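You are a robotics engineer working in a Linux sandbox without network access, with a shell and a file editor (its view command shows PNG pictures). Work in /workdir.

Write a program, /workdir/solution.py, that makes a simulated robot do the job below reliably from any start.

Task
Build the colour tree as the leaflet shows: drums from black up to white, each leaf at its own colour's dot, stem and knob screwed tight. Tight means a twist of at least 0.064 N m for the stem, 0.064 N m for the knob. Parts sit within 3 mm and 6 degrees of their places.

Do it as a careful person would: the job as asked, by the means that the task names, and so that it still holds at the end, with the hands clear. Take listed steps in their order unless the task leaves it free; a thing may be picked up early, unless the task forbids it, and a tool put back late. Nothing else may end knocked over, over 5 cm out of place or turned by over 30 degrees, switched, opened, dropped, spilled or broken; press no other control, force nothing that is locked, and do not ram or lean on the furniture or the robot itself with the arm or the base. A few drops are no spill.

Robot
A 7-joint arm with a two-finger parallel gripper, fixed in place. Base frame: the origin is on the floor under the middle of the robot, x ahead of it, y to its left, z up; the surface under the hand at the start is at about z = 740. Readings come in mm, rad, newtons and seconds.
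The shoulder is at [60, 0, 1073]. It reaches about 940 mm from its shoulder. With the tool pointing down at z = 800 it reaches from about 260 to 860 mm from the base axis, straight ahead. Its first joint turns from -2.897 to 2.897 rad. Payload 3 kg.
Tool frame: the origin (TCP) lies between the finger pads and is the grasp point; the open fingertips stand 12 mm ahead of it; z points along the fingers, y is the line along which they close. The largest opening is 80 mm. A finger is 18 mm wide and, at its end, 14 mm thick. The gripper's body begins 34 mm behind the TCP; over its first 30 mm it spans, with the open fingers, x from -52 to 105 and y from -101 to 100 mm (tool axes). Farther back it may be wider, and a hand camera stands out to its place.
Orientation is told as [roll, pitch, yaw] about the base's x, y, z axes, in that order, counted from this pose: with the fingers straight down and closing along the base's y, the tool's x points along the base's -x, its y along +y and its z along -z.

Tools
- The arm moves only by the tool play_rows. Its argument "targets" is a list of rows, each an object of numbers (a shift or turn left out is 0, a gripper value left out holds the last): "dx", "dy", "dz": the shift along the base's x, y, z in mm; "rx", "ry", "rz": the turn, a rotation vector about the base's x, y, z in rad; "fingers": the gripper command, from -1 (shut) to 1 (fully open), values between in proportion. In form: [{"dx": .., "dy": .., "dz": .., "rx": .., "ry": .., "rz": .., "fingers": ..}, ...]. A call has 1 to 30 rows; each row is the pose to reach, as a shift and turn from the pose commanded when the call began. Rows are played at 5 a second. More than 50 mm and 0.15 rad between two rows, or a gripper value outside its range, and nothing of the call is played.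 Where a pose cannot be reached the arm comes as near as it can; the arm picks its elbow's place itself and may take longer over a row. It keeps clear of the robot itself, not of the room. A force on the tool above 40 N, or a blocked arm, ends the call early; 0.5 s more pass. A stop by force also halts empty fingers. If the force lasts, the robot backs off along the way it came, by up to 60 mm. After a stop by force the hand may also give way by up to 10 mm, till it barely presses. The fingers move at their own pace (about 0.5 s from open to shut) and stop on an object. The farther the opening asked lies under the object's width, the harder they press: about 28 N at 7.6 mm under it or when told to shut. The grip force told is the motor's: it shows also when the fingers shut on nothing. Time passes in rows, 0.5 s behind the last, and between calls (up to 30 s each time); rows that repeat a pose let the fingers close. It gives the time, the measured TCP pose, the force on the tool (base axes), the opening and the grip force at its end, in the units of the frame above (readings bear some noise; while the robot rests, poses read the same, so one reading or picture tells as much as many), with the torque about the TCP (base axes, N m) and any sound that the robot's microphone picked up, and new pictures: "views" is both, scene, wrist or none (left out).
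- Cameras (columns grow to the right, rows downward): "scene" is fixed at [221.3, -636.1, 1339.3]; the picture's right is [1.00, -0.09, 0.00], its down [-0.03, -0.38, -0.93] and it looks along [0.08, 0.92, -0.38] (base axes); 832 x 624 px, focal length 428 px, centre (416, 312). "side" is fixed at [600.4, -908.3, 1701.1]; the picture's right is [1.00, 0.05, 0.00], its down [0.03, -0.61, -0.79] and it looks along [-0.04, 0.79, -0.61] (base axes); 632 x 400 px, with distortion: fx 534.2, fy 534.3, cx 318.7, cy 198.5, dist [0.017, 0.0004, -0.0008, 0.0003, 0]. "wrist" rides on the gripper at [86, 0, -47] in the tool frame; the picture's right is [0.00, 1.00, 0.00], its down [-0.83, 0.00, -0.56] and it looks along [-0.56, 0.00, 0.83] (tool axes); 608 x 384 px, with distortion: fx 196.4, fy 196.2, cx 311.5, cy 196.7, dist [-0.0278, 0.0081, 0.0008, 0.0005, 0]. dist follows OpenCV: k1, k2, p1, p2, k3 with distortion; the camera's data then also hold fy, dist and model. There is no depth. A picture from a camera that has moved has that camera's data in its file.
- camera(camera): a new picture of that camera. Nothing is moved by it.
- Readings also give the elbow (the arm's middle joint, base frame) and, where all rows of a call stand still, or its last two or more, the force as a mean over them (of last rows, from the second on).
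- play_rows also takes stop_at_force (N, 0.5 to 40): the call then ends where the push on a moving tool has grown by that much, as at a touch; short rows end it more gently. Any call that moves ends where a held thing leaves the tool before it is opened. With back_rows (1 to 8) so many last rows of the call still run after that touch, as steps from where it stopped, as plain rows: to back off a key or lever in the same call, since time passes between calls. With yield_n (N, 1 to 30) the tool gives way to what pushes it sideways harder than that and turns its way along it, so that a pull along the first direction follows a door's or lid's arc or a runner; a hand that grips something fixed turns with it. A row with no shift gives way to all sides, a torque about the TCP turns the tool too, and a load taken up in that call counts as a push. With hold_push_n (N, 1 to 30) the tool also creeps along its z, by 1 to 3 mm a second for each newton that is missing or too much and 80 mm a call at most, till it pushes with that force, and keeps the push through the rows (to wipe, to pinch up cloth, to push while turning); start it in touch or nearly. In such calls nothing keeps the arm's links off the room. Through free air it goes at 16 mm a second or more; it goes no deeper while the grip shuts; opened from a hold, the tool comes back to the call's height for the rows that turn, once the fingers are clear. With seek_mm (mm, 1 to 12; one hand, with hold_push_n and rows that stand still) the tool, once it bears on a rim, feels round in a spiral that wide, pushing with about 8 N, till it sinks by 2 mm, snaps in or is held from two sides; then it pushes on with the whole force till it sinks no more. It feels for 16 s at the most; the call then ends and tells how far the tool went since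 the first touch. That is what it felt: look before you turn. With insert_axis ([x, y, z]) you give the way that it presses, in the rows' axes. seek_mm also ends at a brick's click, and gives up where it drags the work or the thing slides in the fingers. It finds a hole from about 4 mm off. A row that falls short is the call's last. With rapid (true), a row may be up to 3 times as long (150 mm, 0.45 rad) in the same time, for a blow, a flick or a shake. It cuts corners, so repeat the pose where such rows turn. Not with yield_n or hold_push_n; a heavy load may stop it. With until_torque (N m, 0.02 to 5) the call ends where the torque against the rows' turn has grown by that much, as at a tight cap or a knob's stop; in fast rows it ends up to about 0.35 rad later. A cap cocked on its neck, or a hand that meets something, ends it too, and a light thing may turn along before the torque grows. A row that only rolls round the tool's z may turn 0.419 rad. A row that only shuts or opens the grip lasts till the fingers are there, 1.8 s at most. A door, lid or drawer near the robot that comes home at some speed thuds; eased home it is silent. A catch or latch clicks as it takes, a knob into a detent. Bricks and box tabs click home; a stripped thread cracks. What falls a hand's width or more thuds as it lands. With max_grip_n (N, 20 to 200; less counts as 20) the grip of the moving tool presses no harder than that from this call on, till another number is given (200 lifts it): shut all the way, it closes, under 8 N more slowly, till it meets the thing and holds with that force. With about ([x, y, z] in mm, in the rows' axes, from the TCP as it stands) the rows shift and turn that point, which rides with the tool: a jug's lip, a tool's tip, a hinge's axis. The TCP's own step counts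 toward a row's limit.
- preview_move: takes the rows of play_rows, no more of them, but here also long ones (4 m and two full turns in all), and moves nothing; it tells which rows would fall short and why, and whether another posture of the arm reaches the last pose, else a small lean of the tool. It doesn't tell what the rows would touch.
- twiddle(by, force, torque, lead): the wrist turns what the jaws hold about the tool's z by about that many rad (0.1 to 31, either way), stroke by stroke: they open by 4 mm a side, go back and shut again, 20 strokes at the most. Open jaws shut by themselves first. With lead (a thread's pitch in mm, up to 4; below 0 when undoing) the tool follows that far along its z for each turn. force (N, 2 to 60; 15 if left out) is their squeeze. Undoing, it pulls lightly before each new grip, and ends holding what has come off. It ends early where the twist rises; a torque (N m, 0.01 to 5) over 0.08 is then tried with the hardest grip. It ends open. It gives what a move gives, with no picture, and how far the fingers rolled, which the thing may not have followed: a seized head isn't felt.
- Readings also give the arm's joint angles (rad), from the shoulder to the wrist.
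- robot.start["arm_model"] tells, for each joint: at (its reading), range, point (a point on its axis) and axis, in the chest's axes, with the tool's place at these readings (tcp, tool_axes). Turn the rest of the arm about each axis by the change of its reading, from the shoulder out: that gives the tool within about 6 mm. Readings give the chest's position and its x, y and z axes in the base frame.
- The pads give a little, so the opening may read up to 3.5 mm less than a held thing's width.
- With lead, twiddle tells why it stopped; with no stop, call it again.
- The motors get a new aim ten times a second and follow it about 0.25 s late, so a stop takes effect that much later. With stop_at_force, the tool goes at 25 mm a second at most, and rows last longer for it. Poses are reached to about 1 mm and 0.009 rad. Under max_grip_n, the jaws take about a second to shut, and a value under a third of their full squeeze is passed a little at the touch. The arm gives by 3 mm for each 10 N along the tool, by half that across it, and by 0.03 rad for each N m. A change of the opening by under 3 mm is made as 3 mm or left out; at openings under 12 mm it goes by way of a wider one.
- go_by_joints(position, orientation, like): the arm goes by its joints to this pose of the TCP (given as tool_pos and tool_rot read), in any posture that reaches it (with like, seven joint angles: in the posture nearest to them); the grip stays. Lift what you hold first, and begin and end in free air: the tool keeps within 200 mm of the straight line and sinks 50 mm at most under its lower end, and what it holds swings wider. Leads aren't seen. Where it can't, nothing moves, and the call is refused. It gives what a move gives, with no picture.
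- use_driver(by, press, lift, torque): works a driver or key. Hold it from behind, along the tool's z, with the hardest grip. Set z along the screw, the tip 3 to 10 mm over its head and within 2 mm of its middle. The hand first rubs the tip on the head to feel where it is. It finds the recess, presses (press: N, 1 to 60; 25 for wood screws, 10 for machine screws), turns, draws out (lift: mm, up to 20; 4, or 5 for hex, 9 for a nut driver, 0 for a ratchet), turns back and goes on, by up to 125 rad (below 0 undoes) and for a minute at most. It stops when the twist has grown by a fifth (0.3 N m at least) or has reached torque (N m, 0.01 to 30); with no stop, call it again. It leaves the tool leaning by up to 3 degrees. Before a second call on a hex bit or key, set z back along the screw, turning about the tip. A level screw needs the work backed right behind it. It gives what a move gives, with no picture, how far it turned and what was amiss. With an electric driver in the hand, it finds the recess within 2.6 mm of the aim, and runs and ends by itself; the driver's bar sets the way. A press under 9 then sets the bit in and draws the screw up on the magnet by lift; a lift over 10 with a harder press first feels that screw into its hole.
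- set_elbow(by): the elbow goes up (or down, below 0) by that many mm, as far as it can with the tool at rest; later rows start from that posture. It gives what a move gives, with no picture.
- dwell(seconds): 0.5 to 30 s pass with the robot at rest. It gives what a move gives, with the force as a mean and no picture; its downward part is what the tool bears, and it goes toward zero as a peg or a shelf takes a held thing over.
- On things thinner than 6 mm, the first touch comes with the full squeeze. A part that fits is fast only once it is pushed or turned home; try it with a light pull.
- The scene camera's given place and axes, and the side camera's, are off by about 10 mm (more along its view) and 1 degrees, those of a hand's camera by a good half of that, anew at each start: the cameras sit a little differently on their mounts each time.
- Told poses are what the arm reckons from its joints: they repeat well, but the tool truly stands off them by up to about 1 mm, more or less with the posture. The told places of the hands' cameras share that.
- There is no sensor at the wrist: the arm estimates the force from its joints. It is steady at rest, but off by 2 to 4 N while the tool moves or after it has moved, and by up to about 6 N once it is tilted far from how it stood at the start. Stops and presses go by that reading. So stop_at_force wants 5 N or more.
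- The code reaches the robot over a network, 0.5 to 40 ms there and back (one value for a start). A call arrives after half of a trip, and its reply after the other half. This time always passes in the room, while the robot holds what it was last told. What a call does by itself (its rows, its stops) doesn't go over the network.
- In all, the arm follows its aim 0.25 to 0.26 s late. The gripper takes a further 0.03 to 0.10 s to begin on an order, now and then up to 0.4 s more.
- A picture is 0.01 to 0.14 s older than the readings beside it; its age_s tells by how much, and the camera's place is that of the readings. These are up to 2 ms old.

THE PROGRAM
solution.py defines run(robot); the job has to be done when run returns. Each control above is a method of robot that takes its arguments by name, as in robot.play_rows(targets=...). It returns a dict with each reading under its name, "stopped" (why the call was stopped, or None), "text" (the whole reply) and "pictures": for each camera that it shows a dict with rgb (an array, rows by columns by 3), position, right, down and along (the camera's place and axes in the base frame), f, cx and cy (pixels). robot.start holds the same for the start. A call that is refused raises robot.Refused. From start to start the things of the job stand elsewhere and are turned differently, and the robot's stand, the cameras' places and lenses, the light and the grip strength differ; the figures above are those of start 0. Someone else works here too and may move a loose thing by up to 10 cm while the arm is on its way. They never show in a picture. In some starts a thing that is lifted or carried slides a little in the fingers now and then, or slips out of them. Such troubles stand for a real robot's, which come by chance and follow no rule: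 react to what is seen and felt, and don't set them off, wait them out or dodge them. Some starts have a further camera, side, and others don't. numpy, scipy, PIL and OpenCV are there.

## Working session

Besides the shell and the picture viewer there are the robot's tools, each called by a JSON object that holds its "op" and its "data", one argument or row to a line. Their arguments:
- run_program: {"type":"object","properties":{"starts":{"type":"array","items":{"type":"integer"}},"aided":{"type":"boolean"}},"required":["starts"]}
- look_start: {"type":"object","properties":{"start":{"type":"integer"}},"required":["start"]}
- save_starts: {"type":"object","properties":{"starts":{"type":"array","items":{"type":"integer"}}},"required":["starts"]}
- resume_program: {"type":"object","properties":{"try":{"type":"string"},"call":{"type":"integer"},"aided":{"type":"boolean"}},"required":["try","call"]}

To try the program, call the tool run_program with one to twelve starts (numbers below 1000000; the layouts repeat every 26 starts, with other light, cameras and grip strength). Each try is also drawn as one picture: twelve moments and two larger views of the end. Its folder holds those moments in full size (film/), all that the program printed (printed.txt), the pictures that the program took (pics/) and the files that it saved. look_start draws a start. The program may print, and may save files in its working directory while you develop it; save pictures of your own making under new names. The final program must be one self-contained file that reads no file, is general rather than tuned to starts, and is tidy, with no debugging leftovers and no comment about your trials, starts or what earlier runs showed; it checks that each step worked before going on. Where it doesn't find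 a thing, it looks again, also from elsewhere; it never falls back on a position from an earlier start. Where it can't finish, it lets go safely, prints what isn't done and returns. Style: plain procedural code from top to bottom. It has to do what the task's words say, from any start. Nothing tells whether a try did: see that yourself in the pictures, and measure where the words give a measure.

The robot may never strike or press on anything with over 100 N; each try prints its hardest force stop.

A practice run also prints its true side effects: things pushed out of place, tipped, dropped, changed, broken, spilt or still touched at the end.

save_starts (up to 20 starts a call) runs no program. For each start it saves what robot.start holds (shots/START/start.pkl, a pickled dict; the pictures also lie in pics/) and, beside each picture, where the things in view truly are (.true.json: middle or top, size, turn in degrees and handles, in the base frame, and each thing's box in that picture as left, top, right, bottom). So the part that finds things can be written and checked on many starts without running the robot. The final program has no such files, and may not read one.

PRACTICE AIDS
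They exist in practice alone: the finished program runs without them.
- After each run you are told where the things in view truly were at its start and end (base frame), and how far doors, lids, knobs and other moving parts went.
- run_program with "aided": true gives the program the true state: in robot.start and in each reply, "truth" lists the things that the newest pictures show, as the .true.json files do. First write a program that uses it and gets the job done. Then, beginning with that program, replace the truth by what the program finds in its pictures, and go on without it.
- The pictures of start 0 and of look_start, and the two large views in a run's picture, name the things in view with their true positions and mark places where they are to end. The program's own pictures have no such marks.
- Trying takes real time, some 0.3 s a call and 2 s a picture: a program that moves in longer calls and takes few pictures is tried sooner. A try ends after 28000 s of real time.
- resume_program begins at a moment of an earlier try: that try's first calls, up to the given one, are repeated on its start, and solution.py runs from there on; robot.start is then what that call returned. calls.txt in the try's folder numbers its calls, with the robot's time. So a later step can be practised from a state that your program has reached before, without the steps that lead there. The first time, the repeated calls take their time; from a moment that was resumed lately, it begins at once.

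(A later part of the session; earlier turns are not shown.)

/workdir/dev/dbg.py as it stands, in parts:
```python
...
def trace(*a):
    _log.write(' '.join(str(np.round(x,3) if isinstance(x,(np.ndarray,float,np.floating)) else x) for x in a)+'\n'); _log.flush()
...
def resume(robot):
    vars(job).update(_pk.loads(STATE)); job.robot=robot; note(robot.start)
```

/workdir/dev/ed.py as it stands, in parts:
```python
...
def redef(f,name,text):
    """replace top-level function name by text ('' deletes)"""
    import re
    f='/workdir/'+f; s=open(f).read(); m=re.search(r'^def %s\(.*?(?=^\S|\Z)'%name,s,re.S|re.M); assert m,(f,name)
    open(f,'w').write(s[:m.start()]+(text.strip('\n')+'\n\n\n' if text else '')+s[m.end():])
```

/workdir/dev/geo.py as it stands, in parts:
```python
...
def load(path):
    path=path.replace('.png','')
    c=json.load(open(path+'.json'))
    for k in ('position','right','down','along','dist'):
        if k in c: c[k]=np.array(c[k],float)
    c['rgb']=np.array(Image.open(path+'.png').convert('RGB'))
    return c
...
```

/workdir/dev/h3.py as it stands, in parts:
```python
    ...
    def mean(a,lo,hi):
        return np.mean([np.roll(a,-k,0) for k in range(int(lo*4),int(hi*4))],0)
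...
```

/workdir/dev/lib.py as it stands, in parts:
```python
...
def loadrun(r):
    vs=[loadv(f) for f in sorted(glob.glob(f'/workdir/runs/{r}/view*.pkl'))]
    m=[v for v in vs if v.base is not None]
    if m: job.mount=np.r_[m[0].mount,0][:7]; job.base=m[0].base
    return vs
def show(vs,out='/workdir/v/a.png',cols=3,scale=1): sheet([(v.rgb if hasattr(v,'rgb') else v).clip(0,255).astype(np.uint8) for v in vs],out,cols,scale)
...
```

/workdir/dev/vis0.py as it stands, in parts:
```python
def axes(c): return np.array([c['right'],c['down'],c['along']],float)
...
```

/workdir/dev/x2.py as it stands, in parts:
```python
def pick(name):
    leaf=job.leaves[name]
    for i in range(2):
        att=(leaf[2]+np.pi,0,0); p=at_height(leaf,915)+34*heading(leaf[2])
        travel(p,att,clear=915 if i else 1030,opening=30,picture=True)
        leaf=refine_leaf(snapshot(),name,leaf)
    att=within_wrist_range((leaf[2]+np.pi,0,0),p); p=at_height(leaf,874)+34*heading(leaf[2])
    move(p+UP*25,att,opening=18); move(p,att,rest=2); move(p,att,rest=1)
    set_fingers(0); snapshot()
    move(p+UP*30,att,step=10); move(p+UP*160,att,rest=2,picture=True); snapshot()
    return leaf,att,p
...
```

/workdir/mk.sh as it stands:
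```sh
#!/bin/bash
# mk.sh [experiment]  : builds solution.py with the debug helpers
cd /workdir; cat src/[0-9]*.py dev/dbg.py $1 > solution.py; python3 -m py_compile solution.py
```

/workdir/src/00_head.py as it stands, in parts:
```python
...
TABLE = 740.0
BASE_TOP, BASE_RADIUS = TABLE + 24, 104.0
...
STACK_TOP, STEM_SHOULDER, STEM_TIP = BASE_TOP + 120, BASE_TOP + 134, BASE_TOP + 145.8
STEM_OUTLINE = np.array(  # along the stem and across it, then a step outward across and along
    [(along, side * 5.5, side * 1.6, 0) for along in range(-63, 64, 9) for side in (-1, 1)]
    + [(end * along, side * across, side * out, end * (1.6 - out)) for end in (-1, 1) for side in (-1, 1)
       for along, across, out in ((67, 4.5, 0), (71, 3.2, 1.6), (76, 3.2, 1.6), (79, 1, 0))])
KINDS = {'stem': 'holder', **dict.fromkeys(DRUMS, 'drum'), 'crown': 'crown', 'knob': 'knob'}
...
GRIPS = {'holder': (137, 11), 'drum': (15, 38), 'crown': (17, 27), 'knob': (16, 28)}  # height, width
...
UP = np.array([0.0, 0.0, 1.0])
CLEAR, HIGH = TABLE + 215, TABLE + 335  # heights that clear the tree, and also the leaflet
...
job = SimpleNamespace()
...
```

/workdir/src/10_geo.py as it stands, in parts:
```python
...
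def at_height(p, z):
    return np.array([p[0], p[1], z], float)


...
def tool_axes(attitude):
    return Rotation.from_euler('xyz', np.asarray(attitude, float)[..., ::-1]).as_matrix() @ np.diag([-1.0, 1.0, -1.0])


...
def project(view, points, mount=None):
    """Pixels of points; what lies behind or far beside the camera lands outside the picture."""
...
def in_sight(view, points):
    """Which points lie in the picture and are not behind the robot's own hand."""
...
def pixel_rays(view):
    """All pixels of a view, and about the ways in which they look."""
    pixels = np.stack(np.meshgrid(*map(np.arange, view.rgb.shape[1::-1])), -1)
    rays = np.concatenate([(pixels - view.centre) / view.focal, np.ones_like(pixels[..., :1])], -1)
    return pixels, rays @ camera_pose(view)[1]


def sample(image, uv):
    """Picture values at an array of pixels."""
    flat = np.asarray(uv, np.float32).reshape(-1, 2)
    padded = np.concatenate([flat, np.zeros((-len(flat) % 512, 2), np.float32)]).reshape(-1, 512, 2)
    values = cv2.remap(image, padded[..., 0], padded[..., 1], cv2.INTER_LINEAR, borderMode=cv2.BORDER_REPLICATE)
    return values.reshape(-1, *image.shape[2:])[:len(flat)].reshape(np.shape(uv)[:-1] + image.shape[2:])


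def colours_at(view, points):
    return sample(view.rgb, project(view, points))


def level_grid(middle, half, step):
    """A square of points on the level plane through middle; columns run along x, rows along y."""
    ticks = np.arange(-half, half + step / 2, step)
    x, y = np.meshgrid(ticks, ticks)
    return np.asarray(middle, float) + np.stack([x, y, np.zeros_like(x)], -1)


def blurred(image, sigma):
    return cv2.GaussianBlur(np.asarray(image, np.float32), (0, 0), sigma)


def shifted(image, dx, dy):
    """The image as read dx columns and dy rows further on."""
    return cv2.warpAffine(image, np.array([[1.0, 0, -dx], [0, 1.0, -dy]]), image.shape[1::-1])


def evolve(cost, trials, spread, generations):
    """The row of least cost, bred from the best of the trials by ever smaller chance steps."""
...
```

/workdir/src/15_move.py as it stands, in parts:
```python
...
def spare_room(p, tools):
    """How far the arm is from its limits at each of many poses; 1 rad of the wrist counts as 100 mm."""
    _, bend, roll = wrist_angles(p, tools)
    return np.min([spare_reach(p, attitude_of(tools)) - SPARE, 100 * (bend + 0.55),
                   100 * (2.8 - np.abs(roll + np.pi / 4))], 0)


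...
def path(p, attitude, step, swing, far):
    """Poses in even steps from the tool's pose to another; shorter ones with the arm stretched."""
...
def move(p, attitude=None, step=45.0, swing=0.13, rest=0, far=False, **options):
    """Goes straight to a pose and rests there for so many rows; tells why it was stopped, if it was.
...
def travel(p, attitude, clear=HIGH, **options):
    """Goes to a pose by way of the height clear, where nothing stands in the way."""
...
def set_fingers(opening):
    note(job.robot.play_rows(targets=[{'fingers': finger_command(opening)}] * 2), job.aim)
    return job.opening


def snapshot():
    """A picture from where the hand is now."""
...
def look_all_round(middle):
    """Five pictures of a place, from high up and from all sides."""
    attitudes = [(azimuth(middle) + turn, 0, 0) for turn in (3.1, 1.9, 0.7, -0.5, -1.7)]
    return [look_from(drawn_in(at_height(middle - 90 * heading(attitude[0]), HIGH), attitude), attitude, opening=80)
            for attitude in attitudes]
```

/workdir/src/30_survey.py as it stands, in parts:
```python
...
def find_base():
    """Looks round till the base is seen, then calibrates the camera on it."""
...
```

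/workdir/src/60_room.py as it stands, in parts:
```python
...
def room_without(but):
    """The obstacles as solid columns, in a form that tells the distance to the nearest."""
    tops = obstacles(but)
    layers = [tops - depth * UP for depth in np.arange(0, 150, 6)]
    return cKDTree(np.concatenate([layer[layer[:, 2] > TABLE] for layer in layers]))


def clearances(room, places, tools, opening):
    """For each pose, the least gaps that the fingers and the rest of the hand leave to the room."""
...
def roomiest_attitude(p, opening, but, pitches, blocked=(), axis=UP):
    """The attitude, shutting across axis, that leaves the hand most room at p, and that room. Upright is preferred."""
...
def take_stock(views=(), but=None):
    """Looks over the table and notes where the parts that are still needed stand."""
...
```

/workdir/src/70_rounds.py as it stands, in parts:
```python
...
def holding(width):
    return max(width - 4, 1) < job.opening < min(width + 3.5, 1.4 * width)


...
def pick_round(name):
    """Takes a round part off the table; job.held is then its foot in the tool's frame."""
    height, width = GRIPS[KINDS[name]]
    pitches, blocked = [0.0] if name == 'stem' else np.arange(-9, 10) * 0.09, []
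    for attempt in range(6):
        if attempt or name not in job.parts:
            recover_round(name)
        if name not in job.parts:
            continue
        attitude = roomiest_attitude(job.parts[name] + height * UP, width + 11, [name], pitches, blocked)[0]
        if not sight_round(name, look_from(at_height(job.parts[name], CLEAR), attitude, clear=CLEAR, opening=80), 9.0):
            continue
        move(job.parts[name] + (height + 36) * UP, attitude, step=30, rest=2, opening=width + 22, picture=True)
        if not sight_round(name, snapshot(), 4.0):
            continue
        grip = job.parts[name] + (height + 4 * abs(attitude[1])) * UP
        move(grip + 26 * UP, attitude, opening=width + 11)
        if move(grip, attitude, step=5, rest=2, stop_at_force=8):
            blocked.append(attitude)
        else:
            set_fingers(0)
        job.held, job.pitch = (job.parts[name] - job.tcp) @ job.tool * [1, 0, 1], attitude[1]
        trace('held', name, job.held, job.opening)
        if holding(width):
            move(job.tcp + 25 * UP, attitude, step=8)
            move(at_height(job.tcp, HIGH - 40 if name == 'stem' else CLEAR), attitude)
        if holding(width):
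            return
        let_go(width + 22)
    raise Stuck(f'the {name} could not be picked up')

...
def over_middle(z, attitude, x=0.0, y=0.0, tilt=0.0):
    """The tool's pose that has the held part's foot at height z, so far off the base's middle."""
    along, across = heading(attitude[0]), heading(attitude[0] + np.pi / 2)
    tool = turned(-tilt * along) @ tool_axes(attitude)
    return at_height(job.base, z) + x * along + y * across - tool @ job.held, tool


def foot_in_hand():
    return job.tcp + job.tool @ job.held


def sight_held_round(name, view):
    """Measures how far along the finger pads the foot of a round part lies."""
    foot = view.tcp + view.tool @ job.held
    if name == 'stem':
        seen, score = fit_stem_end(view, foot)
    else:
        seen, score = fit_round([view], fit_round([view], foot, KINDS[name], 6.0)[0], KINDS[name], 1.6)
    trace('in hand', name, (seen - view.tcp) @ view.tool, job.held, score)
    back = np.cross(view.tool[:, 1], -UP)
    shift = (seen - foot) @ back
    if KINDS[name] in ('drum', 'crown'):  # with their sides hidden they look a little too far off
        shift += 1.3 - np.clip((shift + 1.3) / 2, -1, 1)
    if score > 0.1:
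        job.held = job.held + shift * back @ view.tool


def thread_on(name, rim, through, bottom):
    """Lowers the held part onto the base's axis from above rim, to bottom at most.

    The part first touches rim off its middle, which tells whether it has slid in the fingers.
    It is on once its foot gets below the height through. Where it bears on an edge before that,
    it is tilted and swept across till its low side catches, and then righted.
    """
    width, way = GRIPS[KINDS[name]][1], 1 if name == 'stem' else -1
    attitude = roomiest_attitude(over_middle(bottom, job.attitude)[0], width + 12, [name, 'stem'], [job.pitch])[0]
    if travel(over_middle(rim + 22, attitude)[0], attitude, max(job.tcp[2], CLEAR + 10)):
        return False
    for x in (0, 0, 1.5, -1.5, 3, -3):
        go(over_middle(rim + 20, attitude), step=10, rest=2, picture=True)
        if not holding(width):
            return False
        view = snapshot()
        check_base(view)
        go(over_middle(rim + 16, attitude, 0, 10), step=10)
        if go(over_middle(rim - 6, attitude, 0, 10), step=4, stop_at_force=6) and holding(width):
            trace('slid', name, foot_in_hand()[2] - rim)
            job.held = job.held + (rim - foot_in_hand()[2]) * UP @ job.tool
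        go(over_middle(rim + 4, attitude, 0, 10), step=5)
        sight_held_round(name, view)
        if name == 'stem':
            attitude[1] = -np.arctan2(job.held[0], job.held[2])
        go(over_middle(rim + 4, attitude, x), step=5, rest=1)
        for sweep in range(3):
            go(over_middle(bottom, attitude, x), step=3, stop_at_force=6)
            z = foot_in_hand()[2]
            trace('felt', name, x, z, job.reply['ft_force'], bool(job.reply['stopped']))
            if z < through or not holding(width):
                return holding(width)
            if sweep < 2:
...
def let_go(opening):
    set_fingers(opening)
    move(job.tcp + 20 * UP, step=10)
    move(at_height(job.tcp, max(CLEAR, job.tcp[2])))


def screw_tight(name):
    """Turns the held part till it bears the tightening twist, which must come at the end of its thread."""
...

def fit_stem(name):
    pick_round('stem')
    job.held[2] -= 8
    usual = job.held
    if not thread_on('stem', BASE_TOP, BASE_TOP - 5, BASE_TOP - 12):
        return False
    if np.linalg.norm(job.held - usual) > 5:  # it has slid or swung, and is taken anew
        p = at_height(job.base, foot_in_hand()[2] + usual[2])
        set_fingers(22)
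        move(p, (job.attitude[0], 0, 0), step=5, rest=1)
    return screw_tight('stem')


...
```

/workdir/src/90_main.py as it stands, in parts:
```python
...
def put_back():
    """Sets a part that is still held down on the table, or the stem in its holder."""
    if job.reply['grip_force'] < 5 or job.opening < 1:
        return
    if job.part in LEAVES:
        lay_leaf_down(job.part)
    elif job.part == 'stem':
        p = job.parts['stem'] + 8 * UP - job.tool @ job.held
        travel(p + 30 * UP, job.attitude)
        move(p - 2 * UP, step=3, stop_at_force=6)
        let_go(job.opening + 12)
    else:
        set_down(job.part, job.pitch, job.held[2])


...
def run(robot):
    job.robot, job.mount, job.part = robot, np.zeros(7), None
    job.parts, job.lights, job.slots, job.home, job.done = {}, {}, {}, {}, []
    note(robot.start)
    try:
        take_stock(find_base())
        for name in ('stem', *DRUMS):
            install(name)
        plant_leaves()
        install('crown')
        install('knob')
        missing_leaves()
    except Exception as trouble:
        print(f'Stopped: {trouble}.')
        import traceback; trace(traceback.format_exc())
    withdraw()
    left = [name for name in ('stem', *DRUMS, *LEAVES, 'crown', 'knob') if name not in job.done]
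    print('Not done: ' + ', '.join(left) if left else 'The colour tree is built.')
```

```bash
cd /workdir && ls runs | tail -12; tail -25 runs/044_start110/calls.txt; cat dev/mkstate.py; cat dev/lib.py; cat src/20_base.py | head -120
```

```text
043_start106
043_start107
043_start108
043_start109
044_start107
044_start110
044_start111
044_start112
044_start113
044_start114
044_start115
044_start116
46 125.7 s play_rows
47 126.4 s play_rows
48 128.6 s play_rows
49 129.9 s go_by_joints
50 131.0 s play_rows
51 133.3 s play_rows
52 135.2 s play_rows
53 136.9 s play_rows
54 138.3 s go_by_joints
55 139.4 s play_rows
56 141.2 s play_rows
57 142.1 s play_rows
58 143.3 s go_by_joints
59 144.7 s play_rows
60 146.4 s play_rows
61 147.7 s play_rows
62 150.6 s play_rows
63 151.8 s go_by_joints
64 153.1 s play_rows
65 155.6 s play_rows
66 157.6 s play_rows
67 160.1 s play_rows
68 162.0 s play_rows
69 163.7 s play_rows
70 164.8 s play_rows
import sys,pickle
d=pickle.load(open(sys.argv[1],'rb'))
if len(sys.argv)<3: d.pop('views',None)
open('/workdir/dev/st.py','w').write('STATE=%r\n'%pickle.dumps(d))
import sys, glob, pickle, json, os, time
sys.path.insert(0,'/workdir/dev')
import numpy as np
from PIL import Image
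from geo import sheet, truth
np.set_printoptions(suppress=True,precision=3,linewidth=200)
def trace(*a): print(*[np.round(x,3) if isinstance(x,(np.ndarray,float,np.floating)) else x for x in a])
for _f in sorted(glob.glob('/workdir/src/[0-9]*.py')): exec(compile(open(_f).read(),_f,'exec'))
job.mount=np.zeros(7)
def save(im,path='/workdir/v/a.png',g=1.0,k=1):
    im=np.clip(np.asarray(im,float),0,255); im=(255*(im/255)**g).astype(np.uint8)
    if k!=1: im=cv2.resize(im,None,fx=k,fy=k,interpolation=cv2.INTER_CUBIC)
    Image.fromarray(im).save(path)
def loadv(f):
    d=pickle.load(open(f,'rb')); d['rgb']=d['rgb'].astype(np.float32); return SimpleNamespace(**d)
def loadrun(r):
    vs=[loadv(f) for f in sorted(glob.glob(f'/workdir/runs/{r}/view*.pkl'))]
    m=[v for v in vs if v.base is not None]
    if m: job.mount=np.r_[m[0].mount,0][:7]; job.base=m[0].base
    return vs
def show(vs,out='/workdir/v/a.png',cols=3,scale=1): sheet([(v.rgb if hasattr(v,'rgb') else v).clip(0,255).astype(np.uint8) for v in vs],out,cols,scale)
def table_colour(vs):
    ring=at_height(job.base,TABLE)+135*heading(np.arange(90)*np.pi/45)
    job.table_colour=np.median(np.concatenate([colours_at(v,ring)[in_sight(v,ring)] for v in vs[1:6]]),0)
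def truth_of(vs):
    T={}
    for v in vs:
        for t in v.truth or []: T[t['name'].replace(' colour leaf','')]=t
    return T
R10=sorted(r for r in os.listdir('/workdir/runs') if r[:3]=='010')
def setup(r):
    vs=loadrun(r); table_colour(vs)
    dots=np.median([colours_at(v,dot_places(job.base)) for v in vs[:5]],0)
    job.hues=dict(zip(DOTS,hue_and_saturation(dots)[0])); return vs
def true_leaf(t):
    a=np.radians(t['yaw']); return np.array([*(np.array(t['centre'])-heading(a)*t['size'][0]/2)[:2],a])
def overlay(v,name,pose,box=(100,384,230,390),k=3):
    im=cv2.resize((255*(v.rgb/255)**0.7).astype(np.uint8),None,fx=k,fy=k,interpolation=cv2.INTER_CUBIC)
    eye=(camera_pose(v)[0]-pose[0])@pose[1]
    for x,z in leaf_corners(name,eye):
        for y in (-1,1):
            a,b=((project(v,pose[0]+np.array([[x,2*y,z],[x,4*y,z]])@pose[1].T)+0.5)*k-0.5)
            cv2.line(im,tuple((a*16).astype(int)),tuple((b*16).astype(int)),(255,255,255),1,cv2.LINE_AA,4)
    return im[box[0]*k:box[1]*k,box[2]*k:box[3]*k]
# ---------------------------------------------------------------- the base and the camera's mount

def dot_places(base):
    """Middles of the ten dots of a base at (x, y, angle of the first dot)."""
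    return at_height(base, DOT_Z) + DOT_RING * heading(base[2] + DOT_ANGLES)


def search_base(view, middle, half, last=None):
    """The best match for a ring of ten dots with a dark slot leading to each: (score, base).

    The dots' colours tell how it is turned; in doubt, it has turned little from the angle last.
    """
    step = 2.0
    grid = level_grid(at_height(middle, DOT_Z), half, step)
    seen = cv2.erode(in_sight(view, grid).astype(np.uint8), np.ones((5, 5)))
    image = np.log(colours_at(view, grid) + 12)
    dots = np.minimum(np.linalg.norm(blurred(image, 1.2) - blurred(image, 3.5), axis=2), 0.25) * seen
    grey = image.mean(2)
    slots = np.clip(blurred(grey, 3) - blurred(grey, 0.7), -0.15, 0.15) * seen
    slots = blurred(slots, 0.7)
    best = (-np.inf, None)
    for angle in np.arange(18) * np.pi / 90:
        score = np.zeros_like(dots)
        for way in angle + DOT_ANGLES:
            on, off = heading(way)[:2] / step, heading(way + np.pi / 10)[:2] / step
            score += shifted(dots, *on * DOT_RING) - shifted(dots, *off * 85)
            for radius in (45, 62, 79):
                score += 0.5 * (shifted(slots, *on * radius) - shifted(slots, *off * radius))
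        peak = np.unravel_index(score.argmax(), score.shape)
        if score[peak] > best[0]:
            best = (score[peak], np.array([*grid[peak][:2], angle]))
    score, base = best
    found, usual = tint(colours_at(view, dot_places(base))), tint(list(DOTS.values()))
    match = np.array([np.maximum(np.sum(np.roll(found, -k, 0) * usual, 1), 0.9).sum() for k in range(10)])
    if last is not None:
        match += 0.12 * (np.abs(wrap(base[2] + DOT_ANGLES - last)) < np.pi / 10)
    base[2] += DOT_ANGLES[np.argmax(match)]
    return score * (max(match) > 9.45), base


def search_base_uncalibrated(view, middle, half, depths):
    """The same for a camera that may sit any of those depths further forward; job.mount keeps the best."""
    found = []
    for depth in depths:
        job.mount = depth * np.eye(7)[2]
        found.append((*search_base(view, middle, half), job.mount))
    score, base, job.mount = max(found, key=lambda option: option[0])
    return score, base


def locate_dot(view, guess):
    """The middle of the dot near guess, or None if no whole dot is seen there."""
    step = 0.4
    offsets = level_grid(np.zeros(3), 9.2, step)
    radius = np.linalg.norm(offsets, axis=2)
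    middle = np.array(guess, float)
    for turn in range(6):
        if not in_sight(view, middle + offsets[::23, ::23] * 0.7).all():
            return None
        image = colours_at(view, middle + offsets)
        inner = np.median(image[radius < 3], 0)
        outer = np.median(image[(radius > 6.5) & (radius < 8)], 0)
        contrast = np.linalg.norm(inner - outer) + 1e-3
        weight = np.clip((0.65 - np.linalg.norm(image - inner, axis=2) / contrast) / 0.3, 0, 1)
        weight = weight * (radius < (9 if turn < 2 else 6.8)) + 1e-9
        middle = middle + np.tensordot(weight, offsets) / weight.sum()
    size = np.sqrt(weight.sum() / np.pi) * step
    return middle if contrast > 18 and abs(size - DOT_RADIUS) < 0.8 else None


def dots_in(view, base):
    """Numbers and places of the dots that a view shows near where they are expected."""
    found = [(k, locate_dot(view, p)) for k, p in enumerate(dot_places(base))]
    found = [(k, p) for k, p in found if p is not None]
    return np.array([k for k, _ in found], int), np.array([p for _, p in found]).reshape(-1, 3)


def calibrate(views, base):
    """Finds how the camera sits on its mount, and the base, from the dots in several views."""
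    sightings = []
    for view in views:
        score, rough = search_base_uncalibrated(view, base, 135, range(-24, 25, 8))
        if score > 1.2:
            numbers, places = dots_in(view, rough)
            sightings.append((view, numbers, project(view, places)))
    if sum(len(numbers) >= 5 for _, numbers, _ in sightings) < 4:
        return None

    def misfit(x):
        errors = [(project(view, dot_places(x[:3])[numbers], x[3:]) - uv).ravel() for view, numbers, uv in sightings]
        return np.concatenate(errors + [x[3:] * [0.02, 0.02, 0.02, 10, 10, 10, 0.4]])

    fit = least_squares(misfit, np.r_[base, np.zeros(7)], loss='soft_l1', f_scale=0.3, x_scale='jac')
    spread = np.median(np.abs(fit.fun))
    trace('calibration', fit.x, spread, [len(n) for _, n, _ in sightings])
    if spread > 0.4:
        return None
    job.mount = fit.x[3:]
    return fit.x[:3]


def update_base(view):
    """Corrects the base's pose from the dots in a view; tells whether enough of them agreed."""
    numbers, places = dots_in(view, job.base)
    if len(numbers) < 3:
        return False
    fit = least_squares(lambda base: (dot_places(base)[numbers] - places)[:, :2].ravel(), job.base,
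                        loss='cauchy', f_scale=0.25, x_scale=[1, 1, 0.01])
    agreeing = np.linalg.norm(fit.fun.reshape(-1, 2), axis=1) < 0.9
    trace('base', fit.x, fit.x - job.base, len(numbers), agreeing.sum(), np.abs(fit.fun).mean())
    if agreeing.sum() < 3:
        return False
    job.base = fit.x
    return True
```

```bash
cd /workdir && cp -r src dev/src_bak7 && cat > src/77_stem.py <<'EOF'
# ---------------------------------------------------------------- picking up a fallen stem
# Its pose is its middle and its axis, in one row.

def changes(view, before):
    """For each pixel, from 0 to 1, how much it differs from an earlier picture from about the same place."""
    pixels, rays = pixel_rays(view)
    points = view.place + rays * 400
    then = sample(np.log(before.rgb + 12), pixels + project(before, points) - project(view, points))
    now, then = blurred(np.log(view.rgb + 12), 0.7), blurred(then, 0.7)
    differences = [np.linalg.norm(now - shifted(then, dx, dy), axis=2) for dx, dy in product((-1, 0, 1), repeat=2)]
    return np.clip(blurred(np.min(differences, 0), 1) / 0.15 - 0.4, 0, 1)


def along_stem(poses, spots):
    """Points so far from the stem's middle, for each of many poses, and their axes."""
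    axis = poses[:, None, 3:] / np.linalg.norm(poses[:, None, 3:], axis=2, keepdims=True)
    return poses[:, None, :3] + spots[:, None] * axis, axis


def stem_clearness(views, poses):
    """From 0 to 1, how clearly the stem's outline shows in each of many poses."""
    (points, axis), total, count = along_stem(poses, STEM_OUTLINE[:, 0]), 0.0, 0.1
    for view in views:
        side = np.cross(axis, points - view.place)
        side /= np.linalg.norm(side, axis=2, keepdims=True)
        weight = in_sight(view, points) * (300 / np.linalg.norm(points - view.place, axis=2)) ** 4
        rim, out = points + side * STEM_OUTLINE[:, 1:2], side * STEM_OUTLINE[:, 2:3] + axis * STEM_OUTLINE[:, 3:]
        step = np.linalg.norm(np.log((colours_at(view, rim - out) + 12) / (colours_at(view, rim + out) + 12)), axis=2)
        total, count = total + weight * step / (step + 0.25), count + weight
    return (total / count).mean(1)


def find_loose_stem():
    """The pose in which the stem explains what has changed since the first survey, or None."""
    changed = [(view, changes(view, before)) for view, before in zip(job.views[::-1], job.first_views[::-1])]

    def change_at(points):
        total, count = 0.0, 0.1
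        for view, image in changed:
            weight = in_sight(view, points) * (300 / np.linalg.norm(points - view.place, axis=-1)) ** 2
            total, count = total + weight * sample(image, project(view, points)), count + weight
        return total / count * (np.linalg.norm((points - job.parts['stem'])[..., :2], axis=-1) > 15)

    def explained(poses):
        return change_at(along_stem(poses, np.linspace(-70, 70, 15))[0]).mean(1)

    grid = level_grid(at_height(job.base, TABLE), 600, 6.0).reshape(-1, 3)
    grid = np.concatenate([grid + height * UP for height in range(6, 110, 12)])
    likely, spread = grid[np.argsort(-change_at(grid))[:400]], np.array([5, 5, 5, 0.1, 0.1, 0.1])
    trials = np.c_[np.repeat(likely, 20, 0), Rotation.random(8000, 1).as_matrix()[:, 0]]
    rough = evolve(lambda poses: -explained(poses), trials, 1.5 * spread, 14)
    views = job.views + look_all_round(rough[:3])
    trials = rough + np.random.default_rng(1).normal(size=(3000, 6)) * 1.5 * spread
    best = evolve(lambda poses: -stem_clearness(views, poses) - 0.2 * explained(poses), trials, 0.5 * spread, 20)
    trace('rod', rough, best, explained(best[None]), stem_clearness(views, best[None]))
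    return best if stem_clearness(views, best[None])[0] > 0.4 else None


def pick_loose_stem():
    """Takes a fallen stem near one end, with the fingers as nearly along it as they can be, and holds it upright."""
    pose = find_loose_stem()
    if pose is None:
        return False
    axis, room, options = pose[3:] / np.linalg.norm(pose[3:]), room_without(['stem']), []
    for up, pitch in product((axis, -axis)[FLIP], np.arange(10) * 0.1):
        grip, attitude = pose[:3] + 48 * up, np.array([np.arctan2(up[1], up[0]), pitch, 0])
        places, tools = grip + np.outer([9, 45], UP), tool_axes([attitude] * 2)
        gap = min(*np.ravel(clearances(room, places, tools, 24) + np.c_[[6, 0]]), *spare_room(places, tools), 5)
        options.append((gap - 10 * abs(pitch - np.arccos(up[2])), grip, attitude, up))
    merit, grip, attitude, up = max(options, key=lambda option: option[0])
    trace('stem grip', merit, grip, attitude, up)
    travel(grip + 45 * UP, attitude, opening=24)
    move(grip, attitude, step=3, rest=2, stop_at_force=6)
    set_fingers(0)
    job.held = (pose[:3] - STEM_HALF * up - job.tcp) @ job.tool * [1, 0, 1]
    job.pitch = attitude[1] - np.arccos(up[2])
    trace('held', job.held, job.pitch, job.opening, job.tcp - grip)
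    if holding(11):
        move(job.tcp + 25 * (UP if up[2] < 0.9 else up), attitude, step=8)
        move(at_height(job.tcp, HIGH), attitude, far=True); snapshot()
    if not holding(11):
        let_go(24)
    return holding(11)


EOF
python3 - <<'EOF'
import sys; sys.path.insert(0,'/workdir/dev'); from ed import *
sub('src/00_head.py',"STEM_OUTLINE = np","STEM_HALF, HOLDER_FLOOR = 79.0, 8.0\nSTEM_OUTLINE = np")
sub('src/70_rounds.py',"""        if name not in job.parts:
            continue
        attitude""","""        if name not in job.parts:
            continue
        if attempt and name == 'stem' and pick_loose_stem():
            return
        attitude""")
sub('src/70_rounds.py',"""        job.held, job.pitch = (job.parts[name] - job.tcp) @ job.tool * [1, 0, 1], attitude[1]
""","""        foot = job.parts[name] + (name == 'stem') * HOLDER_FLOOR * UP
        job.held, job.pitch = (foot - job.tcp) @ job.tool * [1, 0, 1], attitude[1]
""")
sub('src/70_rounds.py',"""    width, way = GRIPS[KINDS[name]][1], 1 if name == 'stem' else -1
    attitude = roomiest_attitude(over_middle(bottom, job.attitude)[0], width + 12, [name, 'stem'], [job.pitch])[0]
""","""    width, way, as_taken = GRIPS[KINDS[name]][1], 1 if name == 'stem' else -1, job.held
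    lowest = over_middle(bottom, (job.attitude[0], job.pitch, 0))[0]
    attitude = roomiest_attitude(lowest, width + 12, [name, 'stem'], [job.pitch])[0]
""")
sub('src/70_rounds.py',"attitude[1] = -np.arctan2(job.held[0], job.held[2])","attitude[1] = job.pitch + np.arctan2(*as_taken[::2]) - np.arctan2(*job.held[::2])")
redef('src/70_rounds.py','fit_stem','''def fit_stem(name):
    pick_round('stem')
    if not thread_on('stem', BASE_TOP, BASE_TOP - 5, BASE_TOP - 12):
        return False
    usual = (GRIPS['holder'][0] - HOLDER_FLOOR) * UP
    if np.linalg.norm(job.held - usual) > 5:  # it is held aslant or has slid, and is taken anew
        p = at_height(job.base, foot_in_hand()[2]) + usual
        set_fingers(22)
        move(p, (job.attitude[0], 0, 0), step=5, rest=1)
    return screw_tight('stem')
''')
sub('src/90_main.py',"job.parts['stem'] + 8 * UP","job.parts['stem'] + HOLDER_FLOOR * UP")
sub('src/90_main.py',"""        take_stock(find_base())
""","""        take_stock(find_base())
        job.first_views = job.views
""")
EOF
cat > dev/x41.py <<'EOF'
def run(robot):
    resume(robot); job.first_views=job.views; job.part='stem'
    take_stock()
    ok=pick_loose_stem(); print('picked',ok)
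    if not ok: return
    global pick_round
    pick_round=lambda name: None
    try: print('fitted',fit_stem('stem'))
    except Stuck as e: print('stuck',e)
    snapshot(); print(job.reply['time_s'])
EOF
echo "FLIP=slice(0,1)" > dev/flip.py
python3 dev/mkstate.py runs/044_start110/state_stem.pkl keep; ls -la dev/st.py; ./mk.sh "dev/st.py dev/flip.py dev/x41.py"; grep -n "DROP" -A3 runs/044_start110/log.txt; cat runs/044_start110/calls.txt | sed -n 36,52p
```

```text
-rw-r--r-- 1 agent agent 126742300 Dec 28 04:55 dev/st.py
77:DROP [ 376.245  579.725 1034.9  ] 0.286
78-play [ 375.7  579.1 1074.6] [ 1.614 -0.002  0.012] err [-0.2 -0.4 -0.4] F [0.9, 3.0, -0.1] 20.6  t 126.4 q3 -0.091
79-play [ 421.4  250.7 1074.7] [ 0.609  0.12  -0.003] err [-0.04 -0.22 -0.3 ] F [1.7, 0.7, -1.2] 20.6  t 128.6 q3 -0.326
80-elbow [ 0.585 -0.255  0.021  2.318  0.003  1.197 -0.005] [ 421.7  250.7 1074.4] [ 0.609  0.12  -0.002] 129.9
36 112.5 s play_rows
37 114.2 s go_by_joints
38 115.3 s play_rows
39 116.6 s play_rows
40 117.8 s play_rows
41 120.0 s play_rows
42 121.0 s play_rows
43 122.3 s play_rows
44 123.5 s play_rows
45 124.6 s play_rows
46 125.7 s play_rows
47 126.4 s play_rows
48 128.6 s play_rows
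49 129.9 s go_by_joints
50 131.0 s play_rows
51 133.3 s play_rows
52 135.2 s play_rows
```

```bash
cd /workdir && cat > dev/mkstate2.py <<'EOF'
import sys,pickle,base64,cv2,numpy as np
d=pickle.load(open(sys.argv[1],'rb'))
d['views']=d['views'][-9:]
for v in d['views']: v.rgb=cv2.imencode('.jpg',v.rgb.astype(np.uint8),[1,96,cv2.IMWRITE_JPEG_SAMPLING_FACTOR,cv2.IMWRITE_JPEG_SAMPLING_FACTOR_444])[1]
open('/workdir/dev/st.py','w').write('import base64\nSTATE=base64.b64decode(%r)\n'%base64.b64encode(pickle.dumps(d)))
EOF
sed -i "s/resume(robot); job.first_views=job.views; job.part='stem'/resume(robot); job.first_views=job.views; job.part='stem'\n    for v in job.views: v.rgb=cv2.imdecode(v.rgb,1).astype(np.float32)/" dev/x41.py
python3 dev/mkstate2.py runs/044_start110/state_stem.pkl; ls -la dev/st.py; ./mk.sh "dev/st.py dev/flip.py dev/x41.py"
```

```text
-rw-r--r-- 1 agent agent 1316054 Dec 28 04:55 dev/st.py
```

{"op": "resume_program", "data": {
  "try": "044_start110",
  "call": 47
}}

```text
start 110: the program ran to its end; ended at 231 s after 43 calls; force stops 0; side effects: none; picture: runs/045_start110/film.png
truly, at the start (base frame, mm): red colour leaf middle [750.0, 237.0, 813.0], turned -123.0 degrees; orange colour leaf middle [406.0, 584.0, 813.0], turned -141.0 degrees; yellow colour leaf middle [814.0, 196.0, 813.0], turned -123.0 degrees; lime colour leaf middle [477.0, 495.0, 813.0], turned -141.0 degrees; green colour leaf middle [382.0, 613.0, 813.0], turned -141.0 degrees; teal colour leaf middle [787.0, 223.0, 813.0], turned -123.0 degrees; light blue colour leaf middle [454.0, 524.0, 813.0], turned -141.0 degrees; dark blue colour leaf middle [846.0, 175.0, 813.0], turned -123.0 degrees; purple colour leaf middle [718.0,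 258.0, 813.0], turned -123.0 degrees; pink colour leaf middle [430.0, 554.0, 813.0], turned -141.0 degrees; black drum middle [624.0, 142.0, 752.0], turned 66.0 degrees; dark grey drum middle [255.0, 422.0, 752.0], turned 113.0 degrees; mid grey drum middle [163.0, 502.0, 752.0], turned -40.0 degrees; pale grey drum middle [471.0, 196.0, 752.0], turned -37.0 degrees; white drum middle [283.0, 493.0, 752.0], turned 105.0 degrees; crown disc middle [727.0, 95.0, 747.0], turned 176.0 degrees
truly, at the end (base frame, mm): red colour leaf middle [750.0, 237.0, 813.0], turned -123.0 degrees; orange colour leaf middle [406.0, 584.0, 813.0], turned -141.0 degrees; yellow colour leaf middle [814.0, 196.0, 813.0], turned -123.0 degrees; lime colour leaf middle [477.0, 495.0, 813.0], turned -141.0 degrees; green colour leaf middle [382.0, 613.0, 813.0], turned -141.0 degrees; teal colour leaf middle [787.0, 223.0, 813.0], turned -123.0 degrees; light blue colour leaf middle [454.0, 524.0, 813.0], turned -141.0 degrees; dark blue colour leaf middle [846.0, 175.0, 813.0], turned -123.0 degrees; purple colour leaf middle [718.0, 258.0, 813.0], turned -123.0 degrees; pink colour leaf middle [430.0, 554.0, 813.0], turned -141.0 degrees; black drum middle [624.0, 142.0, 752.0], turned 66.0 degrees; dark grey drum middle [255.0, 422.0, 752.0], turned 113.0 degrees; mid grey drum middle [163.0, 502.0, 752.0], turned -40.0 degrees; pale grey drum middle [471.0, 196.0, 752.0], turned -37.0 degrees; white drum middle [283.0, 493.0, 752.0], turned 105.0 degrees; crown disc middle [727.0, 95.0, 747.0], turned 176.0 degrees
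picked False
```

```bash
cd /workdir && grep -v "^play\|^view\|^elbow\|^candidate" runs/045_start110/log.txt | cut -c1-300; python3 - <<'EOF'
exec(open('/workdir/dev/lib.py').read())
vs=loadrun('045_start110'); print(len(vs)); show(vs[9:15],cols=3)
EOF
```

```text
stock {'black drum': array([625.37530862, 142.52542713, 740.        ]), 'dark grey drum': array([255.47530862, 423.12542713, 740.        ]), 'mid grey drum': array([163.27530862, 503.32542713, 740.        ]), 'pale grey drum': array([472.57530862, 197.32542713, 740.        ]), 'white drum': array([2
rod [296.54  533.671 758.63   -1.115  -0.632   0.234] [289.576 536.857 748.214  -1.17   -0.512   0.001] [0.959] [0.586]
stem grip -5.17 [245.6   517.618 748.242] [-2.729  0.6    0.   ] [-0.916 -0.401  0.001]
held [90.401 -0.    92.121] -0.97 0.0 [ 0.1    0.582 24.658]
14
```

View /workdir/v/a.png

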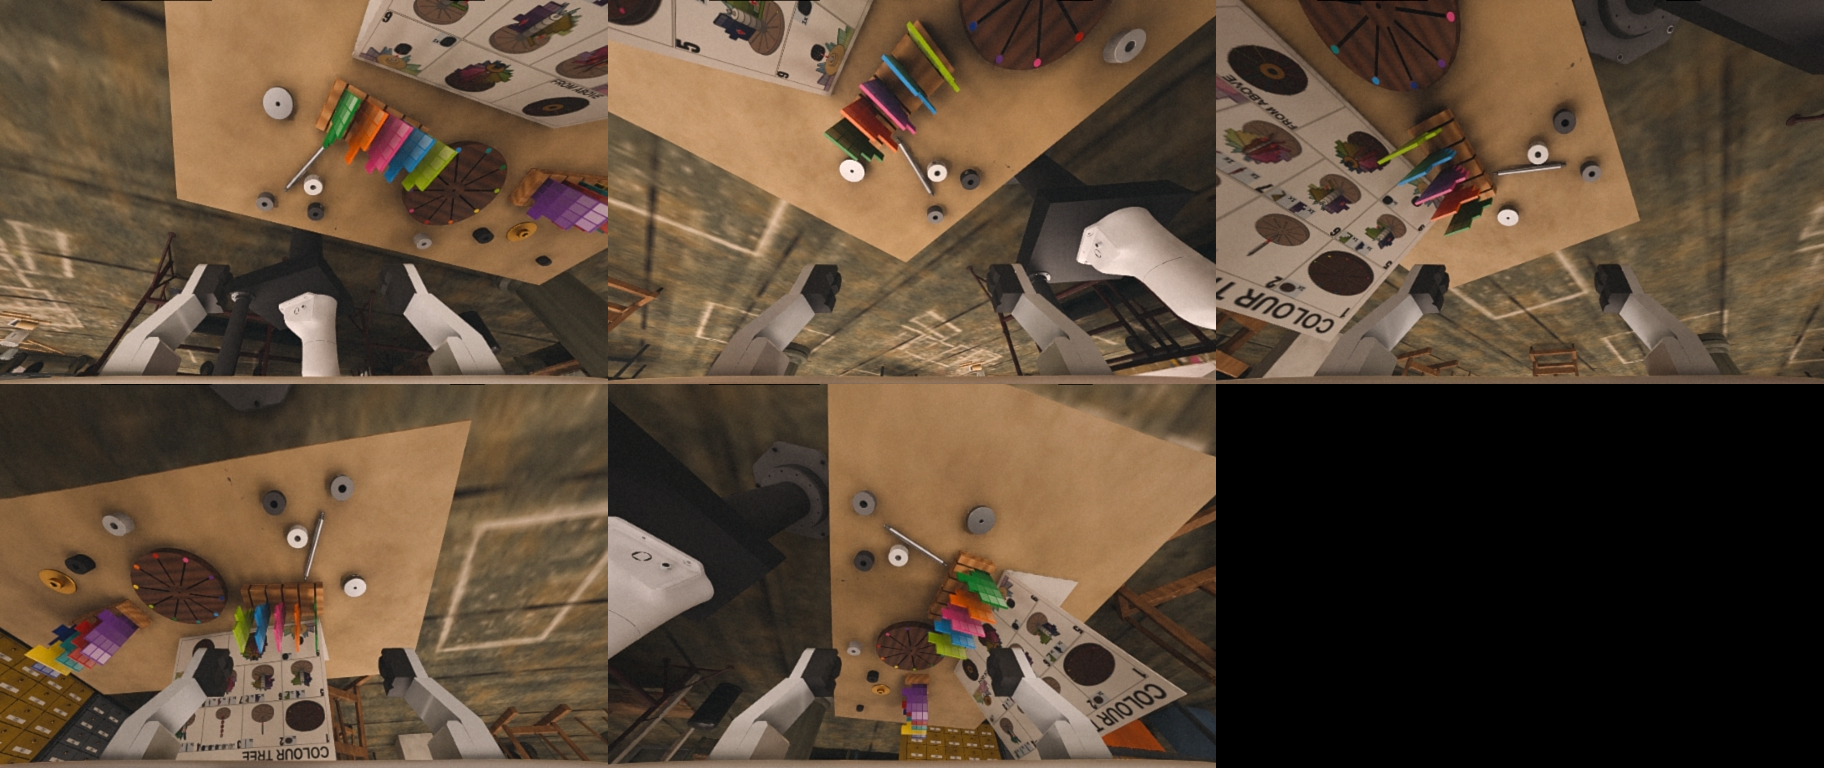

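```bash
cd /workdir && grep -A30 "^stem grip" runs/045_start110/log.txt | cut -c1-260
```

```text
stem grip -5.17 [245.6   517.618 748.242] [-2.729  0.6    0.   ] [-0.916 -0.401  0.001]
play [ 243.   521.3 1074.8] [ 3.304  0.56  -0.003] err [-1.    -0.254 -0.181] F [2.0, 1.5, -0.6] 80.0  t 221.0 q3 0.286
play [ 246.1  517.8 1075. ] [3.56  0.604 0.003] err [0.5   0.182 0.   ] F [1.2, 1.1, 1.6] 80.0  t 221.9 q3 0.253
play [245.7 517.7 792.8] [ 3.55   0.602 -0.   ] err [ 0.1    0.082 -0.442] F [1.4, 2.5, -0.3] 23.8  t 224.2 q3 0.129
play [245.7 518.2 772.9] [3.55  0.602 0.002] err [ 0.1    0.582 24.658] F [0.6, 1.2, 0.5] 23.8 stopped in row 9: the force on the tool changed by as much a t 226.6 q3 0.126
held [90.401 -0.    92.121] -0.97 0.0 [ 0.1    0.582 24.658]
play [245.5 516.6 791.9] [3.55  0.602 0.002] err [ 0.1 -1.  -0.5] F [1.5, 1.0, 1.4] 24.0  t 229.7 q3 0.133
play [245.  516.2 954.8] [3.552 0.601 0.002] err [-0.5 -0.4 -0.2] F [0.4, 0.7, -0.5] 24.0  t 231.0 q3 0.239
```

```bash
cd /workdir && python3 - <<'EOF'
import sys; sys.path.insert(0,'/workdir/dev'); from ed import *
sub('src/77_stem.py',"""    for up, pitch in product((axis, -axis)[FLIP], np.arange(10) * 0.1):
        grip, attitude = pose[:3] + 48 * up, np.array([np.arctan2(up[1], up[0]), pitch, 0])
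        places, tools = grip + np.outer([9, 45], UP), tool_axes([attitude] * 2)
        gap = min(*np.ravel(clearances(room, places, tools, 24) + np.c_[[6, 0]]), *spare_room(places, tools), 5)
""","""    for up, out, pitch in product((axis, -axis)[FLIP], (48, 56, 62, 40), np.arange(10) * 0.1):
        grip, attitude = pose[:3] + out * up, np.array([np.arctan2(up[1], up[0]), pitch, 0])
        places, tools = grip + np.outer([7, 45], UP), tool_axes([attitude] * 2)
        gap = min(*np.ravel(clearances(room, places, tools, 18)), *spare_room(places, tools), 3)
""")
sub('src/77_stem.py',"options.append((gap - 10","options.append((3 * gap - 10")
sub('src/77_stem.py',"opening=24)","opening=18)")
EOF
./mk.sh "dev/st.py dev/flip.py dev/x41.py"
```

```text
(no output)
```

{"op": "resume_program", "data": {
  "try": "044_start110",
  "call": 47
}}

```text
start 110: the program ran to its end; ended at 257 s after 63 calls; force stops 0; side effects: tree stem is still touched; picture: runs/046_start110/film.png
truly, at the start (base frame, mm): red colour leaf middle [750.0, 237.0, 813.0], turned -123.0 degrees; orange colour leaf middle [406.0, 584.0, 813.0], turned -141.0 degrees; yellow colour leaf middle [814.0, 196.0, 813.0], turned -123.0 degrees; lime colour leaf middle [477.0, 495.0, 813.0], turned -141.0 degrees; green colour leaf middle [382.0, 613.0, 813.0], turned -141.0 degrees; teal colour leaf middle [787.0, 223.0, 813.0], turned -123.0 degrees; light blue colour leaf middle [454.0, 524.0, 813.0], turned -141.0 degrees; dark blue colour leaf middle [846.0, 175.0, 813.0], turned -123.0 degrees; purple colour leaf middle [718.0, 258.0, 813.0], turned -123.0 degrees; pink colour leaf middle [430.0, 554.0, 813.0], turned -141.0 degrees; black drum middle [624.0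, 142.0, 752.0], turned 66.0 degrees; dark grey drum middle [255.0, 422.0, 752.0], turned 113.0 degrees; mid grey drum middle [163.0, 502.0, 752.0], turned -40.0 degrees; pale grey drum middle [471.0, 196.0, 752.0], turned -37.0 degrees; white drum middle [283.0, 493.0, 752.0], turned 105.0 degrees; crown disc middle [727.0, 95.0, 747.0], turned 176.0 degrees
truly, at the end (base frame, mm): red colour leaf middle [750.0, 237.0, 813.0], turned -123.0 degrees; orange colour leaf middle [406.0, 584.0, 813.0], turned -141.0 degrees; yellow colour leaf middle [814.0, 196.0, 813.0], turned -123.0 degrees; lime colour leaf middle [477.0, 495.0, 813.0], turned -141.0 degrees; green colour leaf middle [382.0, 613.0, 813.0], turned -141.0 degrees; teal colour leaf middle [787.0, 223.0, 813.0], turned -123.0 degrees; light blue colour leaf middle [454.0, 524.0, 813.0], turned -141.0 degrees; dark blue colour leaf middle [846.0, 175.0, 813.0], turned -123.0 degrees; purple colour leaf middle [718.0, 258.0, 813.0], turned -123.0 degrees; pink colour leaf middle [430.0, 554.0, 813.0], turned -141.0 degrees; black drum middle [624.0, 142.0, 752.0], turned 66.0 degrees; dark grey drum middle [255.0, 422.0, 752.0], turned 113.0 degrees; mid grey drum middle [163.0, 502.0, 752.0], turned -40.0 degrees; pale grey drum middle [471.0, 196.0, 752.0], turned -37.0 degrees; white drum middle [283.0, 493.0, 752.0], turned 105.0 degrees; crown disc middle [727.0, 95.0, 747.0], turned 176.0 degrees
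picked True
fitted False
256.8
```

```bash
cd /workdir && grep -A100 "^stem grip" runs/046_start110/log.txt | cut -c1-200
```

```text
stem grip -1.703 [238.896 514.478 747.868] [-2.727  0.5    0.   ] [-0.915 -0.403  0.   ]
play [ 236.5  517.4 1075.1] [3.305 0.475 0.005] err [-0.446 -0.823  0.081] F [-1.1, 3.4, -0.6] 80.0  t 218.1 q3 0.293
play [ 239.4  514.1 1075.3] [ 3.553  0.504 -0.002] err [ 0.504 -0.378  0.3  ] F [0.2, 1.2, 2.5] 80.0  t 219.1 q3 0.258
play [239.  514.7 792.5] [ 3.552  0.503 -0.004] err [ 0.104  0.222 -0.368] F [1.7, 1.4, -0.3] 17.7  t 221.4 q3 0.098
play [238.3 515.5 755.4] [3.555 0.497 0.004] err [-0.596  1.022  7.532] F [0.0, 0.2, 1.7] 17.7 stopped in row 15: the force on the tool changed by as much  t 224.8 q3 0.084
held [115.213   0.     70.912] -1.07 11.1 [-0.496  0.922  7.332]
play [239.3 514.3 779.6] [ 3.551  0.499 -0.004] err [ 0.9 -1.1 -0.6] F [1.0, 0.3, -0.4] 11.1  t 227.2 q3 0.096
play [239.6 513.9 960.5] [-0.283  0.501  0.   ] err [ 0.3   -0.4    0.043] F [2.1, 0.2, -1.9] 11.1  t 233.7 q3 0.089
play [ 238.9  514.  1025.5] [-1.665  0.501  0.   ] err [ -0.4  -0.3 -49.5] F [1.3, 2.3, -0.8] 11.1  t 237.8 q3 1.379
short ['joint angles: [-0.159, -0.487, 1.379, 2.402, 1.159, 0.604, 2.065]', "out of reach, approached as far as the arm can: row 12 (row 12: the arm would meet the robot's body; short by 7.0 mm and 0.
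play [ 239.2  514.2 1025.1] [-1.665  0.501  0.   ] err [ -0.1  -0.1 -49.9] F [1.3, 2.3, 0.0] 11.1  t 238.5 q3 1.381
short ['joint angles: [-0.161, -0.483, 1.381, 2.4, 1.157, 0.602, 2.065]', "out of reach, approached as far as the arm can: row 1 (row 1: the arm would meet the robot's body; short by 3.0 mm and 0.07 r
play [ 239.2  514.1 1025.1] [-1.674  0.501  0.   ] err [ -0.091  -0.191 -45.364] F [1.4, 1.4, -0.8] 11.1  t 239.4 q3 1.384
short ['joint angles: [-0.162, -0.489, 1.384, 2.4, 1.157, 0.6, 2.073]', "out of reach, approached as far as the arm can: row 2 (row 2: the arm would meet the robot's body; short by 3.0 mm and 0.052 ra
play [ 239.2  514.1 1025.2] [-1.674  0.501  0.   ] err [ -0.046  -0.092 -22.931] F [1.2, 1.5, -1.1] 11.1  t 240.7 q3 1.384
short ['joint angles: [-0.162, -0.487, 1.384, 2.4, 1.157, 0.6, 2.073]', "out of reach, approached as far as the arm can: row 4 (row 4: the arm would meet the robot's body; short by 3.0 mm and 0.07 rad
view 15
attitude [ 1.008 -1.07   0.   ] 30.0 89.604
play [ 538.3  350.8 1025.4] [ 0.848 -0.981  0.004] err [-17.879   9.636   0.3  ] F [2.0, -0.6, -0.4] 11.1  t 247.1 q3 2.854
short ['joint angles: [-2.443, -0.194, 2.854, 2.438, -0.777, -0.578, 0.483]', 'out of reach, approached as far as the arm can: row 23 (row 23: joint 3, 6 at its end (1 is at the shoulder); short by 6.
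play [ 538.3  351.1 1025.6] [ 0.846 -0.983  0.003] err [-17.879   9.936   0.5  ] F [2.2, 0.1, -0.2] 10.9  t 247.8 q3 2.852
short ['joint angles: [-2.442, -0.194, 2.852, 2.438, -0.775, -0.578, 0.485]', 'out of reach, approached as far as the arm can: row 1 (row 1: joint 3, 6 at its end (1 is at the shoulder); short by 7.0 
play [ 538.3  351.1 1025.6] [ 0.846 -0.983  0.003] err [-17.879   9.936   0.5  ] F [2.2, -0.1, -0.2] 10.9  t 248.5 q3 2.852
short ['joint angles: [-2.442, -0.194, 2.852, 2.438, -0.775, -0.578, 0.485]', 'out of reach, approached as far as the arm can: row 1 (row 1: joint 3, 6 at its end (1 is at the shoulder); short by 3.0 
play [ 539.6  351.  1026.7] [ 0.864 -0.974 -0.005] err [-16.579   9.836   1.6  ] F [1.5, 1.5, 0.1] 10.9  t 249.6 q3 2.854
short ['joint angles: [-2.452, -0.192, 2.854, 2.424, -0.817, -0.565, 0.511]', 'out of reach, approached as far as the arm can: row 3 (row 3: joint 3, 6 at its end (1 is at the shoulder); short by 4.0 
elbow [-2.452 -0.192  2.854  2.424 -0.817 -0.565  0.51 ] [ 539.6  351.  1026.7] [ 0.864 -0.974 -0.005] 250.4
play [ 539.6  351.  1026.7] [ 0.864 -0.974 -0.005] err [-16.579   9.836   1.6  ] F [1.7, 1.6, 0.0] 10.9  t 251.1 q3 2.854
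short ['joint angles: [-2.452, -0.192, 2.854, 2.424, -0.817, -0.565, 0.51]', 'out of reach, approached as far as the arm can: row 1 (row 1: joint 3, 6 at its end (1 is at the shoulder); short by 10.0 
play [ 539.6  351.  1026.7] [ 0.864 -0.974 -0.005] err [-16.579   9.836   1.6  ] F [1.9, 1.7, -0.1] 10.9  t 251.8 q3 2.854
short ['joint angles: [-2.452, -0.192, 2.854, 2.424, -0.817, -0.565, 0.51]', 'out of reach, approached as far as the arm can: row 1 (row 1: joint 3, 6 at its end (1 is at the shoulder); short by 6.0 m
play [ 539.6  351.  1026.7] [ 0.864 -0.974 -0.005] err [-16.579   9.836   1.6  ] F [1.6, 1.7, -0.1] 10.9  t 252.7 q3 2.854
short ['joint angles: [-2.452, -0.192, 2.854, 2.424, -0.817, -0.565, 0.51]', 'out of reach, approached as far as the arm can: row 2 (row 2: joint 3, 6 at its end (1 is at the shoulder); short by 6.0 m
play [ 540.6  351.  1027.1] [ 0.871 -0.974 -0.003] err [-15.579   9.836   2.   ] F [2.2, 1.7, 0.9] 10.9  t 253.8 q3 2.855
short ['joint angles: [-2.463, -0.197, 2.855, 2.412, -0.848, -0.569, 0.531]', 'out of reach, approached as far as the arm can: row 3 (row 3: joint 3, 6 at its end (1 is at the shoulder); short by 5.0 
elbow [-2.463 -0.197  2.855  2.412 -0.846 -0.567  0.531] [ 540.6  351.1 1027.3] [ 0.873 -0.974 -0.005] 254.6
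play [ 540.8  350.3 1055.7] [ 0.873 -0.974 -0.005] err [ 0.2   -0.8    0.278] F [1.2, 0.8, 0.6] 10.9  t 255.3 q3 2.855
elbow [-2.482 -0.136  2.855  2.379 -0.997 -0.51   0.672] [ 540.9  350.3 1055.6] [ 0.873 -0.974 -0.005] 256.1
view 16
```

```bash
cd /workdir && python3 - <<'EOF'
import sys; sys.path.insert(0,'/workdir/dev'); from ed import *
sub('src/77_stem.py',"move(at_height(job.tcp, HIGH), attitude, far=True)","move(at_height(job.tcp, HIGH), far=True)")
EOF
./mk.sh "dev/st.py dev/flip.py dev/x41.py"
```

```text
(no output)
```

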